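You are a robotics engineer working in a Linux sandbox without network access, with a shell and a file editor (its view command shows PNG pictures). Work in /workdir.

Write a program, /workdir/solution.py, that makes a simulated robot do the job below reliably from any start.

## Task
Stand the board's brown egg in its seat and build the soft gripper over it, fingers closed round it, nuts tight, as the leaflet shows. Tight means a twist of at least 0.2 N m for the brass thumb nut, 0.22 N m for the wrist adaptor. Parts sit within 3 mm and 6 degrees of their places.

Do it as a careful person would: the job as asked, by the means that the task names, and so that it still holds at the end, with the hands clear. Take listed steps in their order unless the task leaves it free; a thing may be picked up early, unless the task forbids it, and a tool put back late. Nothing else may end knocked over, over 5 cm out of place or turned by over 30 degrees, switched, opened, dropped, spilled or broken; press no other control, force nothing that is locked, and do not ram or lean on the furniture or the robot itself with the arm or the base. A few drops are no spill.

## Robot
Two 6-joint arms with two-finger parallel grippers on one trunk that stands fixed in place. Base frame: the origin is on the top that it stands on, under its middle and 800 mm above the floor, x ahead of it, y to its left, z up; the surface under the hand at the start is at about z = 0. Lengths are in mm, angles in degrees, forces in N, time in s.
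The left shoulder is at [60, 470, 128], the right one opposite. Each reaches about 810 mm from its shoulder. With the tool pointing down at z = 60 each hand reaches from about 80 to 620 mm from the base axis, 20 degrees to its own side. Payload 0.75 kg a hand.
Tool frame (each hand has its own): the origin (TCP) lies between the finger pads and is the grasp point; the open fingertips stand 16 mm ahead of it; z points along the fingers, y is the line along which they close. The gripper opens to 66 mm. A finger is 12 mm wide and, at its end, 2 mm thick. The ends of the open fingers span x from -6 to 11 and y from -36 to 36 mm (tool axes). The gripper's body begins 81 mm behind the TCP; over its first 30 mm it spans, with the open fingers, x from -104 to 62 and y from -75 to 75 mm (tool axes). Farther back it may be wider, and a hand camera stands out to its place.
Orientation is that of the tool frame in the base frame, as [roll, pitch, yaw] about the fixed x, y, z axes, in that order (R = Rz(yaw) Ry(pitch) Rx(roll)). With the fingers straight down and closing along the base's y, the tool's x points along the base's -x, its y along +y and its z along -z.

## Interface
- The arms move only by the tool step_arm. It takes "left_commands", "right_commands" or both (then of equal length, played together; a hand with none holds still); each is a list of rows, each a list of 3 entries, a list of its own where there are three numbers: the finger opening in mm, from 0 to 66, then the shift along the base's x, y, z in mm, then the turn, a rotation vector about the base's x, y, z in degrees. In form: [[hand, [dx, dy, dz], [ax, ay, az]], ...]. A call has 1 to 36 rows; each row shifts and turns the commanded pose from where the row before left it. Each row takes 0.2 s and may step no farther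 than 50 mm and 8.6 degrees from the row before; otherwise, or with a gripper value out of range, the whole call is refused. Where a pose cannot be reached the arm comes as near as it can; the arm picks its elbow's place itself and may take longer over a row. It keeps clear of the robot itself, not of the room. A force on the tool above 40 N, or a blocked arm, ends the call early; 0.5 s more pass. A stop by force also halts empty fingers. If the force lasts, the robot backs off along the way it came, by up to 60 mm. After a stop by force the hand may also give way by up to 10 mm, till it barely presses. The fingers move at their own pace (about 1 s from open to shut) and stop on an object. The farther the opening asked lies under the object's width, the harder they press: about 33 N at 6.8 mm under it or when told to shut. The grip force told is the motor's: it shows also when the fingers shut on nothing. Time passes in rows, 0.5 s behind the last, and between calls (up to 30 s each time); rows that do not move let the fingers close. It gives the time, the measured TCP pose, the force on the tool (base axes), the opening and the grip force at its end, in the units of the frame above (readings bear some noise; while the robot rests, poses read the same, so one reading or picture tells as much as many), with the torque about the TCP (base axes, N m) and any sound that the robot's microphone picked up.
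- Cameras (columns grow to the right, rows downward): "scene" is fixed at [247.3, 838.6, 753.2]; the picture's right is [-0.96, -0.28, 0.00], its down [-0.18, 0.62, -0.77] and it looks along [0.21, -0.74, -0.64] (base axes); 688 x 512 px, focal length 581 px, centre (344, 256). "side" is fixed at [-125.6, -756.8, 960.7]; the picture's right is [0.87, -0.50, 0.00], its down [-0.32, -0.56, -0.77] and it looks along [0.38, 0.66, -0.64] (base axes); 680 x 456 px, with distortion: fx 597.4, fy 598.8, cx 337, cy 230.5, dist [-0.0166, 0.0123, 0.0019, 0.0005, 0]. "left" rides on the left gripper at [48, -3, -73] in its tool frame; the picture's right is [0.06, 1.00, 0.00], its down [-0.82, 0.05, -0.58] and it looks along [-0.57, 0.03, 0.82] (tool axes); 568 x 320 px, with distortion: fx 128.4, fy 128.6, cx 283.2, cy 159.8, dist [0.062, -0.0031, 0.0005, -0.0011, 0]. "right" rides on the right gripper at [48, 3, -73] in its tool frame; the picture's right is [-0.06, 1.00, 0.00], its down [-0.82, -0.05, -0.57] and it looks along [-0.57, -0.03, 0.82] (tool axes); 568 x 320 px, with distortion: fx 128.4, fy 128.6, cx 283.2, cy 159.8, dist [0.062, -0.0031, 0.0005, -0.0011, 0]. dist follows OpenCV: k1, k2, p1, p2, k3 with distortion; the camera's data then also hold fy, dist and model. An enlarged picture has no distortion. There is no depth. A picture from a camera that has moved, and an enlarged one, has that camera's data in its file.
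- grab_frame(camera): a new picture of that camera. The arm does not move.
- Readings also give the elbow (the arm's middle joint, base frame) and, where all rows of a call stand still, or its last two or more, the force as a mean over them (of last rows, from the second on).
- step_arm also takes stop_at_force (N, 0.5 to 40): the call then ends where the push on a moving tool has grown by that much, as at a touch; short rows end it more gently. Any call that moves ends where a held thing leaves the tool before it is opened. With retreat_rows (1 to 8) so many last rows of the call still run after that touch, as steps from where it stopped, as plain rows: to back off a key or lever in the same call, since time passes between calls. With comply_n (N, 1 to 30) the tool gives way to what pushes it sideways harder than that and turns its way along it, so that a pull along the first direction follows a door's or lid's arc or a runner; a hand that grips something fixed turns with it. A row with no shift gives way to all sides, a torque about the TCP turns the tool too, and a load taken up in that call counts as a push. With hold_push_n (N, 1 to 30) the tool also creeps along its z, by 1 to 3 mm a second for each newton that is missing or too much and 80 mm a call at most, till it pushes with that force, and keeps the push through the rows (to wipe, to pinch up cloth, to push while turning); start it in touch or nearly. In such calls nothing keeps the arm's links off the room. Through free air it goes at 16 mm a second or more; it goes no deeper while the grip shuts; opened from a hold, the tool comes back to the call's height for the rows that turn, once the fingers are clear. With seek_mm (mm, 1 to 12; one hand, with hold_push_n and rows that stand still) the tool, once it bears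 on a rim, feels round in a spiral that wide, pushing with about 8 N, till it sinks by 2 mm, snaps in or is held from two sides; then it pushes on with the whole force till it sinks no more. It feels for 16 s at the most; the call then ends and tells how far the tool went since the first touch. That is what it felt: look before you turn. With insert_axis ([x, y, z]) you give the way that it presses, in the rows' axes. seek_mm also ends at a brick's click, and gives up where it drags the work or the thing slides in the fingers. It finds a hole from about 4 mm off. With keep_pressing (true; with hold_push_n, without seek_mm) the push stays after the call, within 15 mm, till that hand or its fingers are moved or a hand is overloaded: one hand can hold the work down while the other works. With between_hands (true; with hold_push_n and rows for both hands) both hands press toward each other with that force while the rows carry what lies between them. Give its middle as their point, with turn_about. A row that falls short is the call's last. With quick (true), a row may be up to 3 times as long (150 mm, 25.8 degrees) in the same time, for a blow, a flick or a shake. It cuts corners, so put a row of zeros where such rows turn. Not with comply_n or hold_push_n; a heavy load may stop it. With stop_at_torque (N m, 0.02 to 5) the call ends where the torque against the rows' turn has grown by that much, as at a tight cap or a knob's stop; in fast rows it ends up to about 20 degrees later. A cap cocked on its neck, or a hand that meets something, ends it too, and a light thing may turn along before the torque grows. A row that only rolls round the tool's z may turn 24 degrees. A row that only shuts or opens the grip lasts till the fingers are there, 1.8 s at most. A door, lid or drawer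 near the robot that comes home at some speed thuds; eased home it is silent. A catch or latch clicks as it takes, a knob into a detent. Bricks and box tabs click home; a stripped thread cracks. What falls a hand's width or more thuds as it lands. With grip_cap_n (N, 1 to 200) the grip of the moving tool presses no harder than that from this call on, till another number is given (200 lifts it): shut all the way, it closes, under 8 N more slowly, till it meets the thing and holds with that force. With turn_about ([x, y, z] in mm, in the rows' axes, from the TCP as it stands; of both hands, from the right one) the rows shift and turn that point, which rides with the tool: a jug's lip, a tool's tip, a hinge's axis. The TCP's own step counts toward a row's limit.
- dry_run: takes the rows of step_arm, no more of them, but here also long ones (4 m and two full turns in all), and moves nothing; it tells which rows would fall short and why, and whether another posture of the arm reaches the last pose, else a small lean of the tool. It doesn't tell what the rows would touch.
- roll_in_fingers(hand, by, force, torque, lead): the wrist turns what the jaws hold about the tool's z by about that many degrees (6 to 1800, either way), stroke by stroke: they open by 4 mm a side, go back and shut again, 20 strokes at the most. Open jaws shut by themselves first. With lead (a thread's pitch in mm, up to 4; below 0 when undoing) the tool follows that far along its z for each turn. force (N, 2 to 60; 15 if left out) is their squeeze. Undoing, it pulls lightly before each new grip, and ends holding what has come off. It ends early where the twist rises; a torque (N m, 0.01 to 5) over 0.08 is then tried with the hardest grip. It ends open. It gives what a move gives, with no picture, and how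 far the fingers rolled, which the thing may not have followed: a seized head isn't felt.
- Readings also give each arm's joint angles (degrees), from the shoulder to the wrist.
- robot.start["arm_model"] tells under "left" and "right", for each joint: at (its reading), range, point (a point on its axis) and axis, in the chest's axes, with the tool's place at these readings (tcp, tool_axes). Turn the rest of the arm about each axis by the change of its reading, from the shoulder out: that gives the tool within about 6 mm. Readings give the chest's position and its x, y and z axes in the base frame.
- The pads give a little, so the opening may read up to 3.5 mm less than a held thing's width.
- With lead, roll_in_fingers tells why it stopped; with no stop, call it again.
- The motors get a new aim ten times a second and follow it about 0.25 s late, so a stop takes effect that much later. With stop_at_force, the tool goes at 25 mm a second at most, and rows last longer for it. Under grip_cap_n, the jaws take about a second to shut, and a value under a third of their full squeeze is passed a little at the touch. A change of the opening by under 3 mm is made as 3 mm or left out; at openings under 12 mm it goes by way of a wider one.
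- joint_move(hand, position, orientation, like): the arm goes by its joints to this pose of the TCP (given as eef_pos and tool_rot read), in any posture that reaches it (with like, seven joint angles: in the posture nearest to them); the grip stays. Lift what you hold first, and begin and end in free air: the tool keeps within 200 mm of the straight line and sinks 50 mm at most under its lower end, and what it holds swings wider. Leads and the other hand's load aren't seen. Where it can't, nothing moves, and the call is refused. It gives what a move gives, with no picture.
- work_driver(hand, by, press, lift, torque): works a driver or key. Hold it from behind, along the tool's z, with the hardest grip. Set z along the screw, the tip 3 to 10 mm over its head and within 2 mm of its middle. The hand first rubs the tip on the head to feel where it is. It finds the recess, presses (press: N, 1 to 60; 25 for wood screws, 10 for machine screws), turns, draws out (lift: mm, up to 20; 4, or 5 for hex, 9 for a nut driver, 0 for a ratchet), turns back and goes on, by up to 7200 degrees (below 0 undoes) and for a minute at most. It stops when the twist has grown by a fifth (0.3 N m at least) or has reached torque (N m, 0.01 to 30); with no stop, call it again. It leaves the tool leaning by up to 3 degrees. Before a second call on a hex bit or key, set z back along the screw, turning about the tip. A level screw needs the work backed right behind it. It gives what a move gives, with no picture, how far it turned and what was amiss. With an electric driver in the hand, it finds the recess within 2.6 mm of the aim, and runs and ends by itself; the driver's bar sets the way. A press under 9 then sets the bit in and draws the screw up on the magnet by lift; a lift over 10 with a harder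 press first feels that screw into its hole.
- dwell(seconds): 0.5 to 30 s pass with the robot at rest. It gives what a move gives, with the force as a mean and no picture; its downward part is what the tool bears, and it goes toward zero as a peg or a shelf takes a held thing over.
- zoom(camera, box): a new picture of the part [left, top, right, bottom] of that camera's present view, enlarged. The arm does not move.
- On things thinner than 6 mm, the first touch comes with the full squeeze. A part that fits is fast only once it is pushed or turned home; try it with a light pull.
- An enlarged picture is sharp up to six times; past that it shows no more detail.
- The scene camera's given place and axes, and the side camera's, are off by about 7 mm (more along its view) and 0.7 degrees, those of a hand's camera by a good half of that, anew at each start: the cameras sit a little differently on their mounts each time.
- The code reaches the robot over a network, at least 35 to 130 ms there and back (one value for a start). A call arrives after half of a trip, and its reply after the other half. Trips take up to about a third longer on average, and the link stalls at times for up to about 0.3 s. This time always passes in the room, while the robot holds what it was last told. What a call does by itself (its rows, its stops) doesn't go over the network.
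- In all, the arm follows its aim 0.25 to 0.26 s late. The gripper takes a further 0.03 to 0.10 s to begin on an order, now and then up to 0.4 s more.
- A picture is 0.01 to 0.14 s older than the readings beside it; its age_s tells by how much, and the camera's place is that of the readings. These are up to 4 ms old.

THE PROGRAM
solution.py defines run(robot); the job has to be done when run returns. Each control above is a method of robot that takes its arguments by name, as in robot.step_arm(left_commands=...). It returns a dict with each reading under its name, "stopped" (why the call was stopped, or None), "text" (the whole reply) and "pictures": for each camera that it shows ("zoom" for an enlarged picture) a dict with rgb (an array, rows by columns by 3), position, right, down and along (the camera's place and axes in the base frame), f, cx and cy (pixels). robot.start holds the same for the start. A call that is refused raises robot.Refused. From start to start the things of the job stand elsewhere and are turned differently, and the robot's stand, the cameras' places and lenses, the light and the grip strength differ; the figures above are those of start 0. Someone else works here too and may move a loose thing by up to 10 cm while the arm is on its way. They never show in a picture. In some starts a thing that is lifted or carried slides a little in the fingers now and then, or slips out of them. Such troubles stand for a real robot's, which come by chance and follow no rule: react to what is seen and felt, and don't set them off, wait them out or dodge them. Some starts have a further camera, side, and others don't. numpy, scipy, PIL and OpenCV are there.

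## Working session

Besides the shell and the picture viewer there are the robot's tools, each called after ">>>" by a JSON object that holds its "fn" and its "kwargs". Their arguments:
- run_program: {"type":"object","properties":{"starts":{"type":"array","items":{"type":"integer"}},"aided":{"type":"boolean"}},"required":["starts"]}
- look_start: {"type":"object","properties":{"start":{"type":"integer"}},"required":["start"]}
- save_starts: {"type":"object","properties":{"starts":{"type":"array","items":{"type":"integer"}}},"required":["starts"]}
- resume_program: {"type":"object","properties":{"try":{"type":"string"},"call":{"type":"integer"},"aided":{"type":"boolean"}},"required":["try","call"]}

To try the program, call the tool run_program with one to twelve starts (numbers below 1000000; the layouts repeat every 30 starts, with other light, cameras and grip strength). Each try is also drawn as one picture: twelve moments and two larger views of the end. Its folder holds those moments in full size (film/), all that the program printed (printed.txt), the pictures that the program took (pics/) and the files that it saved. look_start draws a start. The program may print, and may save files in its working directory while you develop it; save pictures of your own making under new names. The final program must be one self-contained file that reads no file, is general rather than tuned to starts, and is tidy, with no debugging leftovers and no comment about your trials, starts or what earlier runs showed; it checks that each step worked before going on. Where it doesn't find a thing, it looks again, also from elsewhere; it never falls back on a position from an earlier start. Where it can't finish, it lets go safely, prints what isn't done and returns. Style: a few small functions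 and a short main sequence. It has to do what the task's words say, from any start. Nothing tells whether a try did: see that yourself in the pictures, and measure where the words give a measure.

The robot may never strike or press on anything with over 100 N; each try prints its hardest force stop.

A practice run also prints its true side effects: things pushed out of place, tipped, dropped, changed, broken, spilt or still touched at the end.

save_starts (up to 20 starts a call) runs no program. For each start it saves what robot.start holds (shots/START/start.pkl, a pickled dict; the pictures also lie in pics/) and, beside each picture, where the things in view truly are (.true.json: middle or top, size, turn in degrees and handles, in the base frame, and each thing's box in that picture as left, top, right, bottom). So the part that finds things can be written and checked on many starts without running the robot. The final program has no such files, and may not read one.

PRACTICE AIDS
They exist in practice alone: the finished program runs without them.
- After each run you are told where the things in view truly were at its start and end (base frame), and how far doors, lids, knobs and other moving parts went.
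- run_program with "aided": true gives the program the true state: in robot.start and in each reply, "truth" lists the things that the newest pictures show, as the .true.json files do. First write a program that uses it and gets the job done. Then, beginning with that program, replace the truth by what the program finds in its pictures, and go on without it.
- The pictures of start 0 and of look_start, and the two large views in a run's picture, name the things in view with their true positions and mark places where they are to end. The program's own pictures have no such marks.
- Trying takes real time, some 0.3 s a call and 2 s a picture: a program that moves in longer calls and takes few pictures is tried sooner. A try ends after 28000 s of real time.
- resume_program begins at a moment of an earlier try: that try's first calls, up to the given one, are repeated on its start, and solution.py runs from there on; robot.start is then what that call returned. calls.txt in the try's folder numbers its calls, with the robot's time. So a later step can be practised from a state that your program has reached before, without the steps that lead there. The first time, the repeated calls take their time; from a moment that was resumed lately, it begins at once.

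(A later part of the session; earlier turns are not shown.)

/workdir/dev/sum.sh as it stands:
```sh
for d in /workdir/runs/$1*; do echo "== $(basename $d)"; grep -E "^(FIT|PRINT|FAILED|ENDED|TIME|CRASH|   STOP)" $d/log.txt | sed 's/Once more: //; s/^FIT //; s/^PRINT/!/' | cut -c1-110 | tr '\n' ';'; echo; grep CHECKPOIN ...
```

>>> {"fn": "run_program", "kwargs": {"starts": [214,225,234,210,211,222,236,215,218,220,239,212], "aided": true}}

```text
start 214: the program ran to its end; ended at 1902 s after 1745 calls; force stops 5, the hardest at 50 N; side effects: none; picture: runs/056_start214/film.png
truly, at the start (base frame, mm): egg seat middle [251.0, 183.0, 37.0], turned 78.0 degrees; test egg middle [330.0, 198.0, 51.0], turned -125.0 degrees; gripper palm middle [460.0, 186.0, 52.0], turned 0.0 degrees; bellows finger middle [457.0, -144.0, 109.0], turned 0.0 degrees; seal ring middle [514.0, -86.0, 22.0], turned 28.0 degrees; bellows finger middle [457.0, -200.0, 109.0], turned 0.0 degrees; seal ring middle [514.0, -25.0, 23.0], turned -94.0 degrees; bellows finger middle [456.0, -256.0, 109.0], turned 0.0 degrees; seal ring middle [377.0, -260.0, 28.0], turned 83.0 degrees; air manifold middle [274.0, -157.0, 29.0], turned -176.0 degrees; brass thumb nut middle [251.0, 70.0, 30.0], turned -39.0 degrees; brass thumb nut middle [437.0, 309.0, 25.0], turned 21.0 degrees; brass thumb nut middle [345.0, 283.0, 30.0], turned 163.0 degrees; wrist adaptor middle [260.0, -237.0, 45.0], turned -97.0 degrees; inlet coupling middle [514.0, 70.0, 27.0], turned 26.0 degrees; trial stand middle [376.0, 0.0, 110.0], turned -90.0 degrees
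truly, at the end (base frame, mm): egg seat middle [356.0, -17.0, 49.0], turned 16.0 degrees; test egg middle [358.0, -15.0, 83.0], turned 15.0 degrees; gripper palm middle [350.0, -5.0, 203.0], turned 30.0 degrees; bellows finger middle [427.0, 117.0, 37.0], turned 100.0 degrees; seal ring middle [508.0, -93.0, 19.0], turned 23.0 degrees; bellows finger middle [374.0, -48.0, 146.0], turned -60.0 degrees; seal ring middle [511.0, -30.0, 21.0], turned -87.0 degrees; bellows finger middle [375.0, 17.0, 146.0], turned 59.0 degrees; seal ring middle [367.0, -276.0, 28.0], turned 84.0 degrees; air manifold middle [264.0, -173.0, 29.0], turned -176.0 degrees; brass thumb nut middle [426.0, -17.0, 190.0], turned -160.0 degrees; brass thumb nut middle [321.0, -77.0, 190.0], turned -156.0 degrees; brass thumb nut middle [322.0, 44.0, 190.0], turned -5.0 degrees; wrist adaptor middle [250.0, -253.0, 45.0], turned -97.0 degrees; inlet coupling middle [520.0, 48.0, 21.0], turned -42.0 degrees; small brown mushroom middle [325.0, 474.0, 21.0], turned -50.0 degrees

start 225: the program ran to its end; ended at 3041 s after 2885 calls; force stops 15, the hardest at 40 N; side effects: none; picture: runs/056_start225/film.png
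truly, at the start (base frame, mm): egg seat middle [351.0, 318.0, 37.0], turned -107.0 degrees; test egg middle [280.0, 308.0, 53.0], turned -90.0 degrees; gripper palm middle [506.0, 285.0, 52.0], turned -83.0 degrees; bellows finger middle [457.0, -94.0, 109.0], turned 0.0 degrees; seal ring middle [414.0, -213.0, 28.0], turned 114.0 degrees; bellows finger middle [457.0, -150.0, 109.0], turned 0.0 degrees; seal ring middle [225.0, 110.0, 5.0], turned -50.0 degrees; bellows finger middle [457.0, -206.0, 109.0], turned 0.0 degrees; seal ring middle [514.0, -79.0, 21.0], turned -16.0 degrees; air manifold middle [240.0, -190.0, 27.0], turned 80.0 degrees; brass thumb nut middle [207.0, 226.0, 8.0], turned 111.0 degrees; brass thumb nut middle [325.0, 197.0, 30.0], turned 63.0 degrees; brass thumb nut middle [515.0, -24.0, 25.0], turned -58.0 degrees; wrist adaptor middle [248.0, 31.0, 45.0], turned -85.0 degrees; inlet coupling middle [522.0, 181.0, 21.0], turned 26.0 degrees; trial stand middle [376.0, 50.0, 110.0], turned -90.0 degrees
truly, at the end (base frame, mm): egg seat middle [318.0, 37.0, 48.0], turned 27.0 degrees; test egg middle [318.0, 39.0, 81.0], turned 56.0 degrees; gripper palm middle [312.0, 26.0, 202.0], turned 150.0 degrees; bellows finger middle [282.0, 37.0, 145.0], turned 180.0 degrees; seal ring middle [340.0, 72.0, 202.0], turned -143.0 degrees; bellows finger middle [336.0, 5.0, 145.0], turned -61.0 degrees; seal ring middle [225.0, 110.0, 5.0], turned -50.0 degrees; bellows finger middle [337.0, 70.0, 145.0], turned 60.0 degrees; seal ring middle [338.0, 1.0, 202.0], turned -23.0 degrees; air manifold middle [157.0, -183.0, 18.0], turned 89.0 degrees; brass thumb nut middle [284.0, 98.0, 189.0], turned -169.0 degrees; brass thumb nut middle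 [388.0, 37.0, 189.0], turned 169.0 degrees; brass thumb nut middle [283.0, -23.0, 189.0], turned -37.0 degrees; wrist adaptor middle [212.0, 29.0, 44.0], turned -90.0 degrees; inlet coupling middle [519.0, 177.0, 20.0], turned 26.0 degrees; left soft finger tip middle [305.0, -704.0, 108.0], turned to -0.0 degrees (shut 0.0, open 40.0)
truly, parts that move: left soft finger upper link turns from 0 (shut) to 40 (open) degrees: -0.1 at the start, -0.1 to -0.1 on the way, -0.1 at the end; left soft finger tip turns from 0 (shut) to 40 (open) degrees: -0 at the start, -0 to -0 on the way, -0 at the end; air pump switch slides from 0 (shut) to 16 (open) mm: 0 at the start, 0 to 0 on the way, 0 at the end; egg box lid turns from 0 (shut) to 150 (open) degrees: -0 at the start, -0 to -0 on the way, -0 at the end; left soft finger lower link turns from 0 (shut) to 40 (open) degrees: -0.1 at the start, -0.1 to -0.1 on the way, -0.1 at the end; left soft finger root turns from 0 (shut) to 40 (open) degrees: -0.2 at the start, -0.2 to -0.2 on the way, -0.2 at the end

start 234: the program ran to its end; ended at 2391 s after 2087 calls; force stops 0; side effects: none; picture: runs/056_start234/film.png
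truly, at the start (base frame, mm): egg seat middle [280.0, 175.0, 37.0], turned -90.0 degrees; test egg middle [280.0, 308.0, 53.0], turned -90.0 degrees; gripper palm middle [470.0, 228.0, 52.0], turned 94.0 degrees; bellows finger middle [457.0, -94.0, 109.0], turned 0.0 degrees; seal ring middle [496.0, -191.0, 28.0], turned -147.0 degrees; bellows finger middle [457.0, -150.0, 109.0], turned 0.0 degrees; seal ring middle [412.0, -174.0, 28.0], turned -117.0 degrees; bellows finger middle [457.0, -206.0, 109.0], turned 0.0 degrees; seal ring middle [365.0, -240.0, 28.0], turned -53.0 degrees; air manifold middle [280.0, -115.0, 29.0], turned -90.0 degrees; brass thumb nut middle [190.0, 70.0, 8.0], turned -33.0 degrees; brass thumb nut middle [363.0, 299.0, 30.0], turned -107.0 degrees; brass thumb nut middle [411.0, -114.0, 30.0], turned -178.0 degrees; wrist adaptor middle [260.0, -236.0, 45.0], turned 62.0 degrees; inlet coupling middle [192.0, 17.0, 7.0], turned 87.0 degrees; trial stand middle [376.0, 50.0, 110.0], turned -90.0 degrees
truly, at the end (base frame, mm): egg seat middle [369.0, 34.0, 49.0], turned -47.0 degrees; test egg middle [369.0, 34.0, 83.0], turned 38.0 degrees; gripper palm middle [362.0, 22.0, 203.0], turned 148.0 degrees; bellows finger middle [389.0, 64.0, 146.0], turned 58.0 degrees; seal ring middle [328.0, 35.0, 203.0], turned 127.0 degrees; bellows finger middle [386.0, 1.0, 146.0], turned -63.0 degrees; seal ring middle [391.0, 67.0, 203.0], turned -26.0 degrees; bellows finger middle [332.0, 35.0, 146.0], turned 177.0 degrees; seal ring middle [387.0, -2.0, 203.0], turned 93.0 degrees; air manifold middle [374.0, 42.0, 214.0], turned 147.0 degrees; brass thumb nut middle [331.0, -25.0, 190.0], turned 89.0 degrees; brass thumb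 nut middle [438.0, 31.0, 190.0], turned 41.0 degrees; brass thumb nut middle [336.0, 96.0, 190.0], turned -150.0 degrees; wrist adaptor middle [369.0, 33.0, 243.0], turned -154.0 degrees; inlet coupling middle [369.0, 33.0, 266.0], turned 24.0 degrees; left soft finger tip middle [305.0, -704.0, 108.0], turned to -0.0 degrees (shut 0.0, open 40.0)
truly, parts that move: left soft finger tip turns from 0 (shut) to 40 (open) degrees: -0 at the start, -0 to -0 on the way, -0 at the end

start 210: the program ran to its end; ended at 1892 s after 1499 calls; force stops 0; side effects: none; picture: runs/056_start210/film.png
truly, at the start (base frame, mm): egg seat middle [219.0, 205.0, 18.0], turned 95.0 degrees; test egg middle [342.0, 362.0, 51.0], turned 94.0 degrees; gripper palm middle [490.0, 352.0, 52.0], turned -42.0 degrees; bellows finger middle [457.0, -44.0, 109.0], turned 0.0 degrees; bellows finger middle [457.0, -100.0, 109.0], turned 0.0 degrees; seal ring middle [413.0, -22.0, 28.0], turned 82.0 degrees; bellows finger middle [457.0, -156.0, 109.0], turned 0.0 degrees; seal ring middle [282.0, 184.0, 28.0], turned -9.0 degrees; air manifold middle [280.0, -65.0, 29.0], turned -90.0 degrees; brass thumb nut middle [347.0, 276.0, 30.0], turned -73.0 degrees; brass thumb nut middle [295.0, 284.0, 30.0], turned -174.0 degrees; brass thumb nut middle [263.0, 66.0, 30.0], turned -74.0 degrees; wrist adaptor middle [302.0, -194.0, 45.0], turned -32.0 degrees; inlet coupling middle [195.0, 256.0, 7.0], turned 111.0 degrees; trial stand middle [376.0, 100.0, 110.0], turned -90.0 degrees; gripper kit board middle [375.0, 100.0, 79.0], turned -90.0 degrees
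truly, at the end (base frame, mm): egg seat middle [378.0, 84.0, 49.0], turned -159.0 degrees; test egg middle [377.0, 85.0, 83.0], turned -145.0 degrees; gripper palm middle [372.0, 95.0, 203.0], turned 31.0 degrees; bellows finger middle [398.0, 119.0, 146.0], turned 60.0 degrees; bellows finger middle [341.0, 83.0, 146.0], turned 180.0 degrees; seal ring middle [400.0, 122.0, 203.0], turned 119.0 degrees; bellows finger middle [397.0, 52.0, 146.0], turned -58.0 degrees; seal ring middle [297.0, 168.0, 28.0], turned -7.0 degrees; air manifold middle [304.0, -81.0, 29.0], turned -88.0 degrees; brass thumb nut middle [342.0, 144.0, 190.0], turned 91.0 degrees; brass thumb nut middle [344.0, 23.0, 190.0], turned -25.0 degrees; brass thumb nut middle [448.0, 85.0, 190.0], turned -138.0 degrees; wrist adaptor middle [331.0, -209.0, 45.0], turned -30.0 degrees; inlet coupling middle [195.0, 256.0, 7.0], turned 111.0 degrees; left soft finger tip middle [305.0, -654.0, 108.0], turned to -0.0 degrees (shut 0.0, open 40.0); left soft finger upper link middle [305.0, -653.0, 85.0], turned to -0.1 degrees (shut 0.0, open 40.0)
truly, parts that move: left soft finger lower link turns from 0 (shut) to 40 (open) degrees: -0.1 at the start, -0.1 to -0.1 on the way, -0.1 at the end; left soft finger upper link turns from 0 (shut) to 40 (open) degrees: -0.1 at the start, -0.1 to -0.1 on the way, -0.1 at the end; air pump switch slides from 0 (shut) to 16 (open) mm: 0 at the start, 0 to 0 on the way, 0 at the end; left soft finger tip turns from 0 (shut) to 40 (open) degrees: -0 at the start, -0 to -0 on the way, -0 at the end

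start 211: the program ran to its end; ended at 2547 s after 2173 calls; force stops 0; side effects: none; picture: runs/056_start211/film.png
truly, at the start (base frame, mm): egg seat middle [217.0, 31.0, 18.0], turned 91.0 degrees; test egg middle [73.0, 232.0, 20.0], turned -135.0 degrees; gripper palm middle [501.0, 202.0, 52.0], turned 166.0 degrees; bellows finger middle [456.0, -144.0, 109.0], turned 0.0 degrees; seal ring middle [340.0, 204.0, 28.0], turned 77.0 degrees; bellows finger middle [456.0, -200.0, 109.0], turned 0.0 degrees; seal ring middle [397.0, -149.0, 28.0], turned -166.0 degrees; bellows finger middle [456.0, -256.0, 109.0], turned 0.0 degrees; seal ring middle [502.0, -144.0, 28.0], turned 51.0 degrees; air manifold middle [376.0, -286.0, 29.0], turned 49.0 degrees; brass thumb nut middle [347.0, 260.0, 30.0], turned -90.0 degrees; brass thumb nut middle [478.0, 90.0, 30.0], turned -5.0 degrees; brass thumb nut middle [269.0, 113.0, 30.0], turned 53.0 degrees; wrist adaptor middle [253.0, -336.0, 21.0], turned 0.0 degrees; inlet coupling middle [332.0, 101.0, 30.0], turned 3.0 degrees; trial stand middle [376.0, 0.0, 110.0], turned -90.0 degrees
truly, at the end (base frame, mm): egg seat middle [301.0, -12.0, 48.0], turned -84.0 degrees; test egg middle [301.0, -12.0, 82.0], turned 22.0 degrees; gripper palm middle [292.0, -3.0, 202.0], turned 38.0 degrees; bellows finger middle [314.0, 21.0, 145.0], turned 68.0 degrees; seal ring middle [316.0, 24.0, 202.0], turned -105.0 degrees; bellows finger middle [323.0, -42.0, 145.0], turned -52.0 degrees; bellows finger middle [264.0, -18.0, 145.0], turned -172.0 degrees; air manifold middle [304.0, -4.0, 213.0], turned 158.0 degrees; brass thumb nut middle [370.0, -2.0, 189.0], turned 78.0 degrees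; brass thumb nut middle [275.0, -78.0, 189.0], turned 21.0 degrees; brass thumb nut middle [257.0, 42.0, 189.0], turned -75.0 degrees; wrist adaptor middle [301.0, -13.0, 242.0], turned 88.0 degrees; inlet coupling middle [301.0, -13.0, 265.0], turned 93.0 degrees; small brown mushroom middle [325.0, 474.0, 21.0], turned -50.0 degrees; small brown mushroom middle [355.0, 510.0, 20.0], turned 42.0 degrees; mushroom punnet middle [350.0, 535.0, 25.0], turned -90.0 degrees
truly, parts that move: left soft finger tip turns from 0 (shut) to 40 (open) degrees: -0 at the start, -0 to -0 on the way, -0 at the end; egg box lid turns from 0 (shut) to 150 (open) degrees: -0 at the start, -0 to -0 on the way, -0 at the end

start 222: the program ran to its end; ended at 2690 s after 2407 calls; force stops 0; side effects: none; picture: runs/056_start222/film.png
truly, at the start (base frame, mm): egg seat middle [219.0, 26.0, 18.0], turned -105.0 degrees; test egg middle [264.0, 251.0, 51.0], turned 173.0 degrees; gripper palm middle [448.0, 250.0, 52.0], turned -90.0 degrees; bellows finger middle [457.0, -94.0, 109.0], turned 0.0 degrees; seal ring middle [309.0, 197.0, 28.0], turned 130.0 degrees; bellows finger middle [457.0, -150.0, 109.0], turned 0.0 degrees; seal ring middle [495.0, -44.0, 28.0], turned -63.0 degrees; bellows finger middle [457.0, -206.0, 109.0], turned 0.0 degrees; seal ring middle [343.0, -242.0, 28.0], turned -139.0 degrees; air manifold middle [264.0, -120.0, 29.0], turned -94.0 degrees; brass thumb nut middle [416.0, 363.0, 27.0], turned -2.0 degrees; brass thumb nut middle [307.0, 362.0, 21.0], turned 162.0 degrees; brass thumb nut middle [267.0, 119.0, 30.0], turned -95.0 degrees; wrist adaptor middle [295.0, -289.0, 26.0], turned 167.0 degrees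; inlet coupling middle [248.0, -29.0, 30.0], turned 112.0 degrees; trial stand middle [376.0, 50.0, 110.0], turned -90.0 degrees
truly, at the end (base frame, mm): egg seat middle [347.0, 25.0, 48.0], turned 27.0 degrees; test egg middle [347.0, 25.0, 82.0], turned -44.0 degrees; gripper palm middle [338.0, 15.0, 202.0], turned 139.0 degrees; bellows finger middle [372.0, 53.0, 145.0], turned 49.0 degrees; seal ring middle [374.0, 55.0, 202.0], turned -125.0 degrees; bellows finger middle [358.0, -10.0, 145.0], turned -71.0 degrees; seal ring middle [308.0, 33.0, 202.0], turned -34.0 degrees; bellows finger middle [311.0, 32.0, 145.0], turned 169.0 degrees; air manifold middle [350.0, 15.0, 213.0], turned 17.0 degrees; brass thumb nut middle [324.0, 91.0, 189.0], turned 52.0 degrees; brass thumb nut middle [301.0, -28.0, 189.0], turned -28.0 degrees; brass thumb nut middle [416.0, 12.0, 189.0], turned 121.0 degrees; wrist adaptor middle [347.0, 25.0, 241.0], turned -155.0 degrees; inlet coupling middle [347.0, 25.0, 265.0], turned -80.0 degrees; left soft finger tip middle [305.0, -704.0, 108.0], turned to -0.0 degrees (shut 0.0, open 40.0); left soft finger upper link middle [305.0, -703.0, 85.0], turned to -0.1 degrees (shut 0.0, open 40.0)
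truly, parts that move: left soft finger tip turns from 0 (shut) to 40 (open) degrees: -0 at the start, -0 to -0 on the way, -0 at the end; left soft finger upper link turns from 0 (shut) to 40 (open) degrees: -0.1 at the start, -0.1 to -0.1 on the way, -0.1 at the end

start 236: the program ran to its end; ended at 2456 s after 1993 calls; force stops 0; side effects: none; picture: runs/056_start236/film.png
truly, at the start (base frame, mm): egg seat middle [333.0, 137.0, 37.0], turned -103.0 degrees; test egg middle [280.0, 208.0, 53.0], turned -90.0 degrees; gripper palm middle [448.0, 150.0, 52.0], turned -90.0 degrees; bellows finger middle [457.0, -194.0, 109.0], turned 0.0 degrees; seal ring middle [513.0, -307.0, 21.0], turned 90.0 degrees; bellows finger middle [457.0, -250.0, 109.0], turned 0.0 degrees; seal ring middle [498.0, -104.0, 28.0], turned -129.0 degrees; bellows finger middle [457.0, -306.0, 109.0], turned 0.0 degrees; seal ring middle [232.0, -138.0, 7.0], turned 75.0 degrees; air manifold middle [378.0, -212.0, 29.0], turned 167.0 degrees; brass thumb nut middle [347.0, 210.0, 30.0], turned -90.0 degrees; brass thumb nut middle [342.0, 81.0, 30.0], turned 25.0 degrees; brass thumb nut middle [248.0, 15.0, 30.0], turned 114.0 degrees; wrist adaptor middle [250.0, -338.0, 45.0], turned -4.0 degrees; inlet coupling middle [250.0, 108.0, 30.0], turned -159.0 degrees; trial stand middle [376.0, -50.0, 110.0], turned -90.0 degrees
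truly, at the end (base frame, mm): egg seat middle [407.0, -51.0, 49.0], turned -123.0 degrees; test egg middle [407.0, -52.0, 83.0], turned -123.0 degrees; gripper palm middle [403.0, -63.0, 203.0], turned 160.0 degrees; bellows finger middle [431.0, -79.0, 146.0], turned -50.0 degrees; seal ring middle [368.0, -57.0, 203.0], turned 122.0 degrees; bellows finger middle [420.0, -17.0, 146.0], turned 69.0 degrees; seal ring middle [433.0, -82.0, 203.0], turned -179.0 degrees; bellows finger middle [372.0, -57.0, 146.0], turned -170.0 degrees; seal ring middle [422.0, -14.0, 203.0], turned 2.0 degrees; air manifold middle [411.0, -42.0, 214.0], turned 159.0 degrees; brass thumb nut middle [362.0, 2.0, 190.0], turned 109.0 degrees; brass thumb nut middle [383.0, -117.0, 190.0], turned 92.0 degrees; brass thumb nut middle [476.0, -39.0, 190.0], turned 141.0 degrees; wrist adaptor middle [408.0, -51.0, 243.0], turned 68.0 degrees; inlet coupling middle [408.0, -51.0, 266.0], turned -75.0 degrees; small brown mushroom middle [328.0, 548.0, 20.0], turned 109.0 degrees

start 215: the program ran to its end; ended at 2624 s after 2260 calls; force stops 0; side effects: none; picture: runs/056_start215/film.png
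truly, at the start (base frame, mm): egg seat middle [489.0, 115.0, 37.0], turned -2.0 degrees; test egg middle [280.0, 258.0, 53.0], turned -90.0 degrees; gripper palm middle [475.0, 293.0, 52.0], turned 57.0 degrees; bellows finger middle [457.0, -144.0, 109.0], turned 0.0 degrees; seal ring middle [353.0, -178.0, 28.0], turned 26.0 degrees; bellows finger middle [457.0, -200.0, 109.0], turned 0.0 degrees; seal ring middle [406.0, -269.0, 28.0], turned -38.0 degrees; bellows finger middle [456.0, -256.0, 109.0], turned 0.0 degrees; seal ring middle [278.0, -26.0, 28.0], turned -33.0 degrees; air manifold middle [244.0, -172.0, 29.0], turned 122.0 degrees; brass thumb nut middle [196.0, 132.0, 8.0], turned 84.0 degrees; brass thumb nut middle [256.0, 11.0, 30.0], turned -87.0 degrees; brass thumb nut middle [326.0, 158.0, 30.0], turned 178.0 degrees; wrist adaptor middle [330.0, -268.0, 45.0], turned -90.0 degrees; inlet coupling middle [317.0, 208.0, 31.0], turned -173.0 degrees; trial stand middle [376.0, 0.0, 110.0], turned -90.0 degrees
truly, at the end (base frame, mm): egg seat middle [371.0, -3.0, 49.0], turned -18.0 degrees; test egg middle [371.0, -3.0, 83.0], turned 61.0 degrees; gripper palm middle [384.0, -3.0, 203.0], turned -91.0 degrees; bellows finger middle [391.0, 29.0, 146.0], turned 59.0 degrees; seal ring middle [332.0, -2.0, 203.0], turned 126.0 degrees; bellows finger middle [388.0, -35.0, 146.0], turned -62.0 degrees; seal ring middle [390.0, -39.0, 203.0], turned 63.0 degrees; bellows finger middle [335.0, -2.0, 146.0], turned 178.0 degrees; air manifold middle [361.0, -3.0, 214.0], turned -93.0 degrees; brass thumb nut middle [334.0, -62.0, 190.0], turned -29.0 degrees; brass thumb nut middle [441.0, -4.0, 190.0], turned -27.0 degrees; brass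 thumb nut middle [337.0, 59.0, 190.0], turned -95.0 degrees; wrist adaptor middle [371.0, -3.0, 242.0], turned -82.0 degrees; inlet coupling middle [371.0, -3.0, 266.0], turned 180.0 degrees; small brown mushroom middle [325.0, 474.0, 21.0], turned -50.0 degrees; small brown mushroom middle [355.0, 510.0, 20.0], turned 42.0 degrees

start 218: the program ran to its end; ended at 2605 s after 1792 calls; force stops 0; side effects: none; picture: runs/056_start218/film.png
truly, at the start (base frame, mm): egg seat middle [439.0, 91.0, 37.0], turned -111.0 degrees; test egg middle [282.0, 318.0, 51.0], turned -35.0 degrees; gripper palm middle [398.0, 250.0, 52.0], turned -90.0 degrees; bellows finger middle [407.0, -94.0, 109.0], turned 0.0 degrees; seal ring middle [464.0, -138.0, 19.0], turned 145.0 degrees; bellows finger middle [407.0, -150.0, 109.0], turned 0.0 degrees; seal ring middle [423.0, 20.0, 28.0], turned -77.0 degrees; bellows finger middle [407.0, -206.0, 109.0], turned 0.0 degrees; seal ring middle [366.0, -151.0, 28.0], turned 17.0 degrees; air manifold middle [230.0, -115.0, 29.0], turned -90.0 degrees; brass thumb nut middle [391.0, 365.0, 27.0], turned 4.0 degrees; brass thumb nut middle [200.0, -24.0, 30.0], turned 14.0 degrees; brass thumb nut middle [451.0, -40.0, 30.0], turned 6.0 degrees; wrist adaptor middle [314.0, -139.0, 45.0], turned 178.0 degrees; inlet coupling middle [129.0, 162.0, 7.0], turned -60.0 degrees; trial stand middle [326.0, 50.0, 110.0], turned -90.0 degrees
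truly, at the end (base frame, mm): egg seat middle [319.0, 44.0, 49.0], turned -126.0 degrees; test egg middle [319.0, 44.0, 83.0], turned -149.0 degrees; gripper palm middle [314.0, 32.0, 203.0], turned 150.0 degrees; bellows finger middle [385.0, -102.0, 108.0], turned -3.0 degrees; seal ring middle [466.0, -141.0, 19.0], turned 147.0 degrees; bellows finger middle [338.0, 75.0, 146.0], turned 60.0 degrees; seal ring middle [426.0, 12.0, 28.0], turned -77.0 degrees; bellows finger middle [338.0, 12.0, 146.0], turned -60.0 degrees; seal ring middle [369.0, -159.0, 28.0], turned 17.0 degrees; air manifold middle [233.0, -123.0, 29.0], turned -90.0 degrees; brass thumb nut middle [285.0, 105.0, 190.0], turned 91.0 degrees; brass thumb nut middle [389.0, 44.0, 190.0], turned -16.0 degrees; brass thumb nut middle [284.0, -16.0, 190.0], turned 79.0 degrees; wrist adaptor middle [317.0, -147.0, 45.0], turned 178.0 degrees; inlet coupling middle [129.0, 162.0, 7.0], turned -60.0 degrees; left soft finger tip middle [255.0, -704.0, 108.0], turned to -0.0 degrees (shut 0.0, open 40.0)
truly, parts that move: left soft finger tip turns from 0 (shut) to 40 (open) degrees: -0 at the start, -0 to -0 on the way, -0 at the end; air pump switch slides from 0 (shut) to 16 (open) mm: 0 at the start, 0 to 0 on the way, 0 at the end; egg box lid turns from 0 (shut) to 150 (open) degrees: -0 at the start, -0 to -0 on the way, -0 at the end

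start 220: the program ran to its end; ended at 2107 s after 1847 calls; force stops 0; side effects: none; picture: runs/056_start220/film.png
truly, at the start (base frame, mm): egg seat middle [196.0, 209.0, 37.0], turned -90.0 degrees; test egg middle [75.0, 328.0, 20.0], turned 62.0 degrees; gripper palm middle [376.0, 346.0, 52.0], turned 91.0 degrees; bellows finger middle [407.0, -44.0, 109.0], turned 0.0 degrees; seal ring middle [384.0, 219.0, 28.0], turned -69.0 degrees; bellows finger middle [407.0, -100.0, 109.0], turned 0.0 degrees; seal ring middle [357.0, -59.0, 28.0], turned 85.0 degrees; bellows finger middle [407.0, -156.0, 109.0], turned 0.0 degrees; seal ring middle [211.0, 107.0, 28.0], turned 18.0 degrees; air manifold middle [254.0, -96.0, 29.0], turned 89.0 degrees; brass thumb nut middle [259.0, 388.0, 30.0], turned 88.0 degrees; brass thumb nut middle [448.0, 155.0, 30.0], turned -89.0 degrees; brass thumb nut middle [248.0, 233.0, 30.0], turned 151.0 degrees; wrist adaptor middle [231.0, -196.0, 45.0], turned -49.0 degrees; inlet coupling middle [245.0, 275.0, 30.0], turned -151.0 degrees; trial stand middle [326.0, 100.0, 110.0], turned -90.0 degrees
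truly, at the end (base frame, mm): egg seat middle [305.0, 89.0, 49.0], turned -154.0 degrees; test egg middle [305.0, 89.0, 83.0], turned -76.0 degrees; gripper palm middle [318.0, 89.0, 203.0], turned -94.0 degrees; bellows finger middle [325.0, 120.0, 146.0], turned 57.0 degrees; seal ring middle [327.0, 123.0, 203.0], turned 33.0 degrees; bellows finger middle [320.0, 57.0, 146.0], turned -63.0 degrees; seal ring middle [264.0, 93.0, 203.0], turned 122.0 degrees; bellows finger middle [267.0, 92.0, 146.0], turned 176.0 degrees; air manifold middle [309.0, 81.0, 214.0], turned 25.0 degrees; brass thumb nut middle [266.0, 31.0, 190.0], turned -146.0 degrees; brass thumb nut middle [374.0, 84.0, 190.0], turned -80.0 degrees; brass thumb nut middle [273.0, 152.0, 190.0], turned -48.0 degrees; wrist adaptor middle [305.0, 90.0, 243.0], turned -130.0 degrees; inlet coupling middle [304.0, 90.0, 266.0], turned 15.0 degrees; left soft finger tip middle [255.0, -654.0, 108.0], turned to -0.0 degrees (shut 0.0, open 40.0); air pump switch middle [417.0, -622.0, 97.0], slid to 0.0 (shut 0.0, open 16.0)
truly, parts that move: left soft finger tip turns from 0 (shut) to 40 (open) degrees: -0 at the start, -0 to -0 on the way, -0 at the end; air pump switch slides from 0 (shut) to 16 (open) mm: 0 at the start, 0 to 0 on the way, 0 at the end

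start 239: the program ran to its end; ended at 2144 s after 1850 calls; force stops 0; side effects: none; picture: runs/056_start239/film.png
truly, at the start (base frame, mm): egg seat middle [235.0, 219.0, 37.0], turned -7.0 degrees; test egg middle [418.0, 167.0, 51.0], turned -4.0 degrees; gripper palm middle [433.0, 332.0, 52.0], turned -127.0 degrees; bellows finger middle [407.0, -94.0, 109.0], turned 0.0 degrees; seal ring middle [199.0, -41.0, 28.0], turned 72.0 degrees; bellows finger middle [407.0, -150.0, 109.0], turned 0.0 degrees; seal ring middle [274.0, -181.0, 28.0], turned -171.0 degrees; bellows finger middle [407.0, -206.0, 109.0], turned 0.0 degrees; seal ring middle [339.0, -229.0, 28.0], turned -10.0 degrees; air manifold middle [178.0, -119.0, 22.0], turned -81.0 degrees; brass thumb nut middle [179.0, 286.0, 13.0], turned 89.0 degrees; brass thumb nut middle [433.0, 53.0, 30.0], turned -86.0 degrees; brass thumb nut middle [348.0, 181.0, 30.0], turned 10.0 degrees; wrist adaptor middle [470.0, -239.0, 42.0], turned -91.0 degrees; inlet coupling middle [218.0, 108.0, 30.0], turned 119.0 degrees; trial stand middle [326.0, 50.0, 110.0], turned -90.0 degrees
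truly, at the end (base frame, mm): egg seat middle [309.0, 45.0, 49.0], turned -66.0 degrees; test egg middle [310.0, 45.0, 83.0], turned -157.0 degrees; gripper palm middle [302.0, 56.0, 203.0], turned 30.0 degrees; bellows finger middle [327.0, 77.0, 146.0], turned 60.0 degrees; seal ring middle [329.0, 80.0, 203.0], turned 37.0 degrees; bellows finger middle [327.0, 14.0, 146.0], turned -60.0 degrees; seal ring middle [268.0, 45.0, 203.0], turned -69.0 degrees; bellows finger middle [272.0, 45.0, 146.0], turned 180.0 degrees; seal ring middle [328.0, 11.0, 203.0], turned 66.0 degrees; air manifold middle [298.0, 46.0, 214.0], turned -90.0 degrees; brass thumb nut middle [274.0, -15.0, 190.0], turned 162.0 degrees; brass thumb nut middle [274.0, 106.0, 190.0], turned 13.0 degrees; brass thumb nut middle [379.0, 45.0, 190.0], turned 114.0 degrees; wrist adaptor middle [309.0, 45.0, 243.0], turned -151.0 degrees; inlet coupling middle [309.0, 45.0, 266.0], turned 99.0 degrees; left soft finger tip middle [255.0, -704.0, 108.0], turned to -0.0 degrees (shut 0.0, open 40.0)
truly, parts that move: egg box lid turns from 0 (shut) to 150 (open) degrees: -0 at the start, -0 to -0 on the way, -0 at the end; left soft finger tip turns from 0 (shut) to 40 (open) degrees: -0 at the start, -0 to -0 on the way, -0 at the end; air pump switch slides from 0 (shut) to 16 (open) mm: 0 at the start, 0 to 0 on the way, 0 at the end

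start 212: the program ran to its end; ended at 2355 s after 2173 calls; force stops 0; side effects: none; picture: runs/056_start212/film.png
truly, at the start (base frame, mm): egg seat middle [343.0, 213.0, 37.0], turned 69.0 degrees; test egg middle [280.0, 208.0, 53.0], turned -90.0 degrees; gripper palm middle [483.0, 190.0, 52.0], turned 140.0 degrees; bellows finger middle [457.0, -194.0, 109.0], turned 0.0 degrees; seal ring middle [514.0, -186.0, 23.0], turned -37.0 degrees; bellows finger middle [456.0, -250.0, 109.0], turned 0.0 degrees; seal ring middle [397.0, -331.0, 28.0], turned -132.0 degrees; bellows finger middle [456.0, -306.0, 109.0], turned 0.0 degrees; seal ring middle [349.0, -184.0, 28.0], turned 4.0 degrees; air manifold middle [259.0, -206.0, 29.0], turned -90.0 degrees; brass thumb nut middle [275.0, -21.0, 30.0], turned 77.0 degrees; brass thumb nut middle [343.0, 150.0, 30.0], turned -90.0 degrees; brass thumb nut middle [267.0, 72.0, 30.0], turned 37.0 degrees; wrist adaptor middle [315.0, -340.0, 45.0], turned 14.0 degrees; inlet coupling middle [349.0, 56.0, 30.0], turned 166.0 degrees; trial stand middle [376.0, -50.0, 110.0], turned -90.0 degrees
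truly, at the end (base frame, mm): egg seat middle [375.0, -57.0, 49.0], turned -150.0 degrees; test egg middle [375.0, -57.0, 83.0], turned -146.0 degrees; gripper palm middle [370.0, -45.0, 203.0], turned 24.0 degrees; bellows finger middle [397.0, -27.0, 146.0], turned 54.0 degrees; bellows finger middle [390.0, -90.0, 146.0], turned -67.0 degrees; bellows finger middle [339.0, -53.0, 146.0], turned 174.0 degrees; seal ring middle [400.0, -24.0, 203.0], turned 0.0 degrees; air manifold middle [381.0, -49.0, 214.0], turned 143.0 degrees; brass thumb nut middle [347.0, 7.0, 190.0], turned 23.0 degrees; brass thumb nut middle [334.0, -113.0, 190.0], turned -158.0 degrees; brass thumb nut middle [445.0, -65.0, 190.0], turned 16.0 degrees; wrist adaptor middle [375.0, -56.0, 243.0], turned 166.0 degrees; inlet coupling middle [375.0, -56.0, 266.0], turned 80.0 degrees; small brown mushroom middle [328.0, 548.0, 20.0], turned 109.0 degrees; white mushroom middle [370.0, 520.0, 19.0], turned 10.0 degrees; small brown mushroom middle [355.0, 460.0, 20.0], turned 42.0 degrees
```

```bash
cd /workdir; sh dev/sum.sh 056 | cut -c1-1800
```

```text
== 056_start210
seat 1;egg 1;palm 1;nut 1;! 337 the hand does not get round the nut.;! 423 the hand does not get round the nut.;nut 2;nut 3;finger 1;finger 2;finger 3;! 1159 the finger is not where it was.;ring 1;! 1396 the ring does not sit right.;ring 2;! 1430 no hand gets at the ring.;! 1436 no hand gets at the ring.;! 1442 no hand gets at the ring.;! 1448 no hand gets at the ring.;! 1454 no hand gets at the ring.;! 1460 no hand gets at the ring.;! 1466 no hand gets at the ring.;! 1472 no hand gets at the ring.;! 1478 no hand gets at the ring.;! 1484 no hand gets at the ring.;! 1490 no hand gets at the ring.;! 1496 no hand gets at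 the ring.;FAILED the ring is not fitted;ENDED the ring is not fitted;
CHECKPOINT 1496 t 1597 wall 3332 cpu 471 {'step_arm': [1010, 1973, 1586], 'grab_frame': [167, 257, 0], 'zoom': [319, 293, 0]}
== 056_start211
seat 1;egg 1;palm 1;nut 1;nut 2;nut 3;finger 1;finger 2;finger 3;ring 1;ring 2;ring 3;! 1564 no hand gets at the ring.;manifold 1;adaptor 1;! 1825 the adaptor is not where it was seen.;coupling 1;
CHECKPOINT 2169 t 2536 wall 4280 cpu 307 {'step_arm': [1512, 3081, 2525], 'grab_frame': [195, 163, 0], 'zoom': [462, 480, 0]}
== 056_start212
seat 1;egg 1;palm 1;nut 1;nut 2;nut 3;finger 1;finger 2;finger 3;ring 1;ring 2;ring 3;manifold 1;adaptor 1;coupling 1;
CHECKPOINT 2170 t 2350 wall 4116 cpu 254 {'step_arm': [1589, 3123, 2339], 'grab_frame': [151, 113, 0], 'zoom': [430, 387, 0]}
== 056_start214
seat 1;egg 1;! 204 the egg does not sit right.;palm 1;nut 1;nut 2;nut 3;finger 1;   STOP 1328 stopped in row 1 (right hand): the arm was blocked (hand on something outside); the commanded pos;! 1328 the right hand met something.;   STOP 1346 stopped in row 1 (right hand): the arm was blocked (hand on something outside); the commanded pos;! 1346 the right hand met something.;   STOP 1354 stopped in row 1 (right hand): the arm was blocked (hand on something outside); the commanded pos;! 1354 the right hand met something.;   STOP 1367 stopped in row 1 (right hand): the force on the tool passed its limit at 40 N (the readings are f;! 1367 the right hand met something.;! 1387 the finger is not where it was seen.;finger 2;finger 3;! 1676 no hand gets at the finger.;! 1682 no hand gets at the finger.;! 1688 no hand gets at the finger.;! 1694 no hand gets at the finger.;! 1700 no hand gets at the finger.;! 1706 no hand gets at the finger.;! 1712 no hand gets at the finger.;! 1718 no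 hand gets at the finger.;! 1724 no hand gets at the finger.;! 1730 no hand gets at the finger.;! 1736 no hand gets at the finger.;! 1742 no hand gets at the finger.;FAILED the finger is not fitted;ENDED the finger is not fitted;
CHECKPOINT 1742 t 1864 wall 3129 cpu 227 {'step_arm': [1188, 2149, 1842], 'grab_frame': [173, 155, 0], 'zoom': [372, 350, 0], 'joint_move': [9, 27, 12]}
== 056_start215
seat 1;egg 1;palm 1;nut 1;nut 2;nut 3;! 824 the left hand met something.;! 863 the left hand met something.;! 900 the left hand met something.;finger 1;finger 2;finger 3;ring 1;ring 2;ring 3;manifold 1;adaptor 1;coupling 1;
CHECKPOINT 2257 t 2616 wall 4225 cpu 324 {'step_arm': [1643, 3141, 2606], 'grab_frame': [175, 139, 0], 'zoom': [439, 389, 0]}
== 056_start218
seat 1;egg 1;! 138 the egg is not where it was.;! 150 the egg is not where it was seen.;palm 1;nut 1;! 378 the hand does not get round the nut.;nut 2;nut 3;finger 1;finger 2;! 967 the finger is not where it was.;! 979 the finger is not where it was seen.;finger 3;! 1132 no finger is to be seen.;! 1189 no finger is to be seen.;! 1249 no finger is to be seen.;! 1310 no finger is to be seen.;! 1372 no finger is to be seen.;! 1437 the finger is not where it was seen.;! 1494 no finger is to be seen.;! 1546 no finger is to be seen.;! 1606 the finger is not where it was seen.;! 1666 no finger is to be seen.;! 1732 the finger is not where it was seen.;! 1789 no finger is to be seen.;FAILED the finger is not fitted;ENDED the finger is not fitted;
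CHECKPOINT 1789 t 2584 wall 3928 cpu 629 {'step_arm': [982, 2208, 2573], 'grab_frame': [355, 367, 0], 'zoom': [452, 385, 0]}
== 056_start220
seat 1;egg 1;palm 1;nut 1;nut 2;nut 3;finger 1;finger 2;finger 3;ring 1;! 1220 the ring does not go home.;ring 2;ring 3;manifold 1;adaptor 1;coupling 1;
CHECKPOINT 1844 t 2100 wall 3842 cpu 243 {'step_arm': [1296, 2890, 2089], 'grab_frame': [159, 122, 0], 'zoom': [389, 370, 0]}
== 056_start222
seat 1;egg 1;palm 1;nut 1;nut 2;! 500 the nut is not where it was.;nut 3;finger 1;finger 2;finger 3;ring 1;ring 2;ring 3;! 1494 no hand gets at the ring.;! 1587 the right arm has no free way.;! 1618 the right arm has no free way.;! 1649 the right arm has no free way.;! 1687 the right arm has no free way.;   STOP 1695 stopped in row 10 (right hand): the arm was blocked; the commanded pose is now the measured one;! 1695 the right arm met something.;! 1713 the right arm has no free way.;manifold 1;adaptor 1;! 1978 the adaptor is not where it was seen.;coupling 1;! 2252 the coupling is not where it was seen.;
CHECKPOINT 2404 t 2680 wall 4710 cpu 312 {'step_arm': [1635, 3419, 2594], 'grab_frame': [225, 185, 0], 'zoom': [486, 475, 0], 'joint_move': [58, 85, 76]}
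== 056_start225
seat 1;egg 1;palm 1;nut 1;nut 2;nut 3;finger 1;   STOP 1428 stopped in row 1 (right hand): the force on the tool passed its limit at 40 N (the readings are f;! 1428 the right hand met something.;   STOP 1449 stopped in row 17 (right hand): the force on the tool passed its limit at 40 N (the readings are ;! 1449 the right arm met something.;   STOP 1464 stopped in row 4 (right hand): the force on the tool passed its limit at 40 N (the readings are f;! 1464 the right arm met something.;! 1486 the finger is not where it was seen.;finger 2;finger 3;! 1750 the left arm has no free way.;! 1761 the finger has slipped.;! 1797 the finger is not where it was seen.;ring 1;ring 2;! 2066 the ring is not where it was seen.;ring 3;! 2271 no ring is to be seen.;! 2326 no ring is to be seen.;! 2378 no ring is to be seen.;! 2432 no ring is to be seen.;! 2486 no ring is to be seen.;! 2541 no ring is to be seen.;! 2598 no ring is to be seen.;! 2656 no ring is to be seen.;! 2714 no ring is to be seen.;! 2770 no ring is to be seen.;! 2826 no ring is to be seen.;! 2882 no ring is to be seen.;FAILED the ring is not fitted;ENDED the ring is not fitted;
CHECKPOINT 2882 t 3037 wall 4625 cpu 411 {'step_arm': [1778, 3055, 3000], 'grab_frame': [424, 294, 0], 'zoom': [657, 548, 0], 'joint_move': [23, 50, 27]}
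== 056_start234
seat 1;egg 1;palm 1;nut 1;nut 2;nut 3;! 680 the left hand met something.;finger 1;finger 2;finger 3;ring 1;ring 2;ring 3;! 1598 the ring does not sit right.;manifold 1;adaptor 1;coupling 1;
CHECKPOINT 2084 t 2385 wall 4166 cpu 300 {'step_arm': [1494, 3127, 2374], 'grab_frame': [172, 125, 0], 'zoom': [418, 372, 0]}
== 056_start236
seat 1;egg 1;palm 1;nut 1;! 483 the fingers have slipped off the nut.;nut 2;nut 3;finger 1;finger 2;finger 3;ring 1;ring 2;ring 3;manifold 1;adaptor 1;coupling 1;
CHECKPOINT 1989 t 2445 wall 4363 cpu 305 {'step_arm': [1436, 3301, 2434], 'grab_frame': [148, 113, 0], 'zoom': [405, 386, 0]}
== 056_start239
seat 1;egg 1;! 148 the left hand met something.;palm 1;nut 1;nut 2;nut 3;! 736 the nut is not where it was seen.;finger 1;finger 2;finger 3;ring 1;ring 2;   STOP 1300 stopped in row 1 (right hand): the held thing left the tool; the commanded pose is now the measur;! 1300 the right hand met something.;ring 3;manifold 1;adaptor 1;coupling 1;
CHECKPOINT 1846 t 2132 wall 3475 cpu 240 {'step_arm': [1284, 2540, 2121], 'grab_frame': [170, 130, 0], 'zoom': [392, 346, 0]}
```

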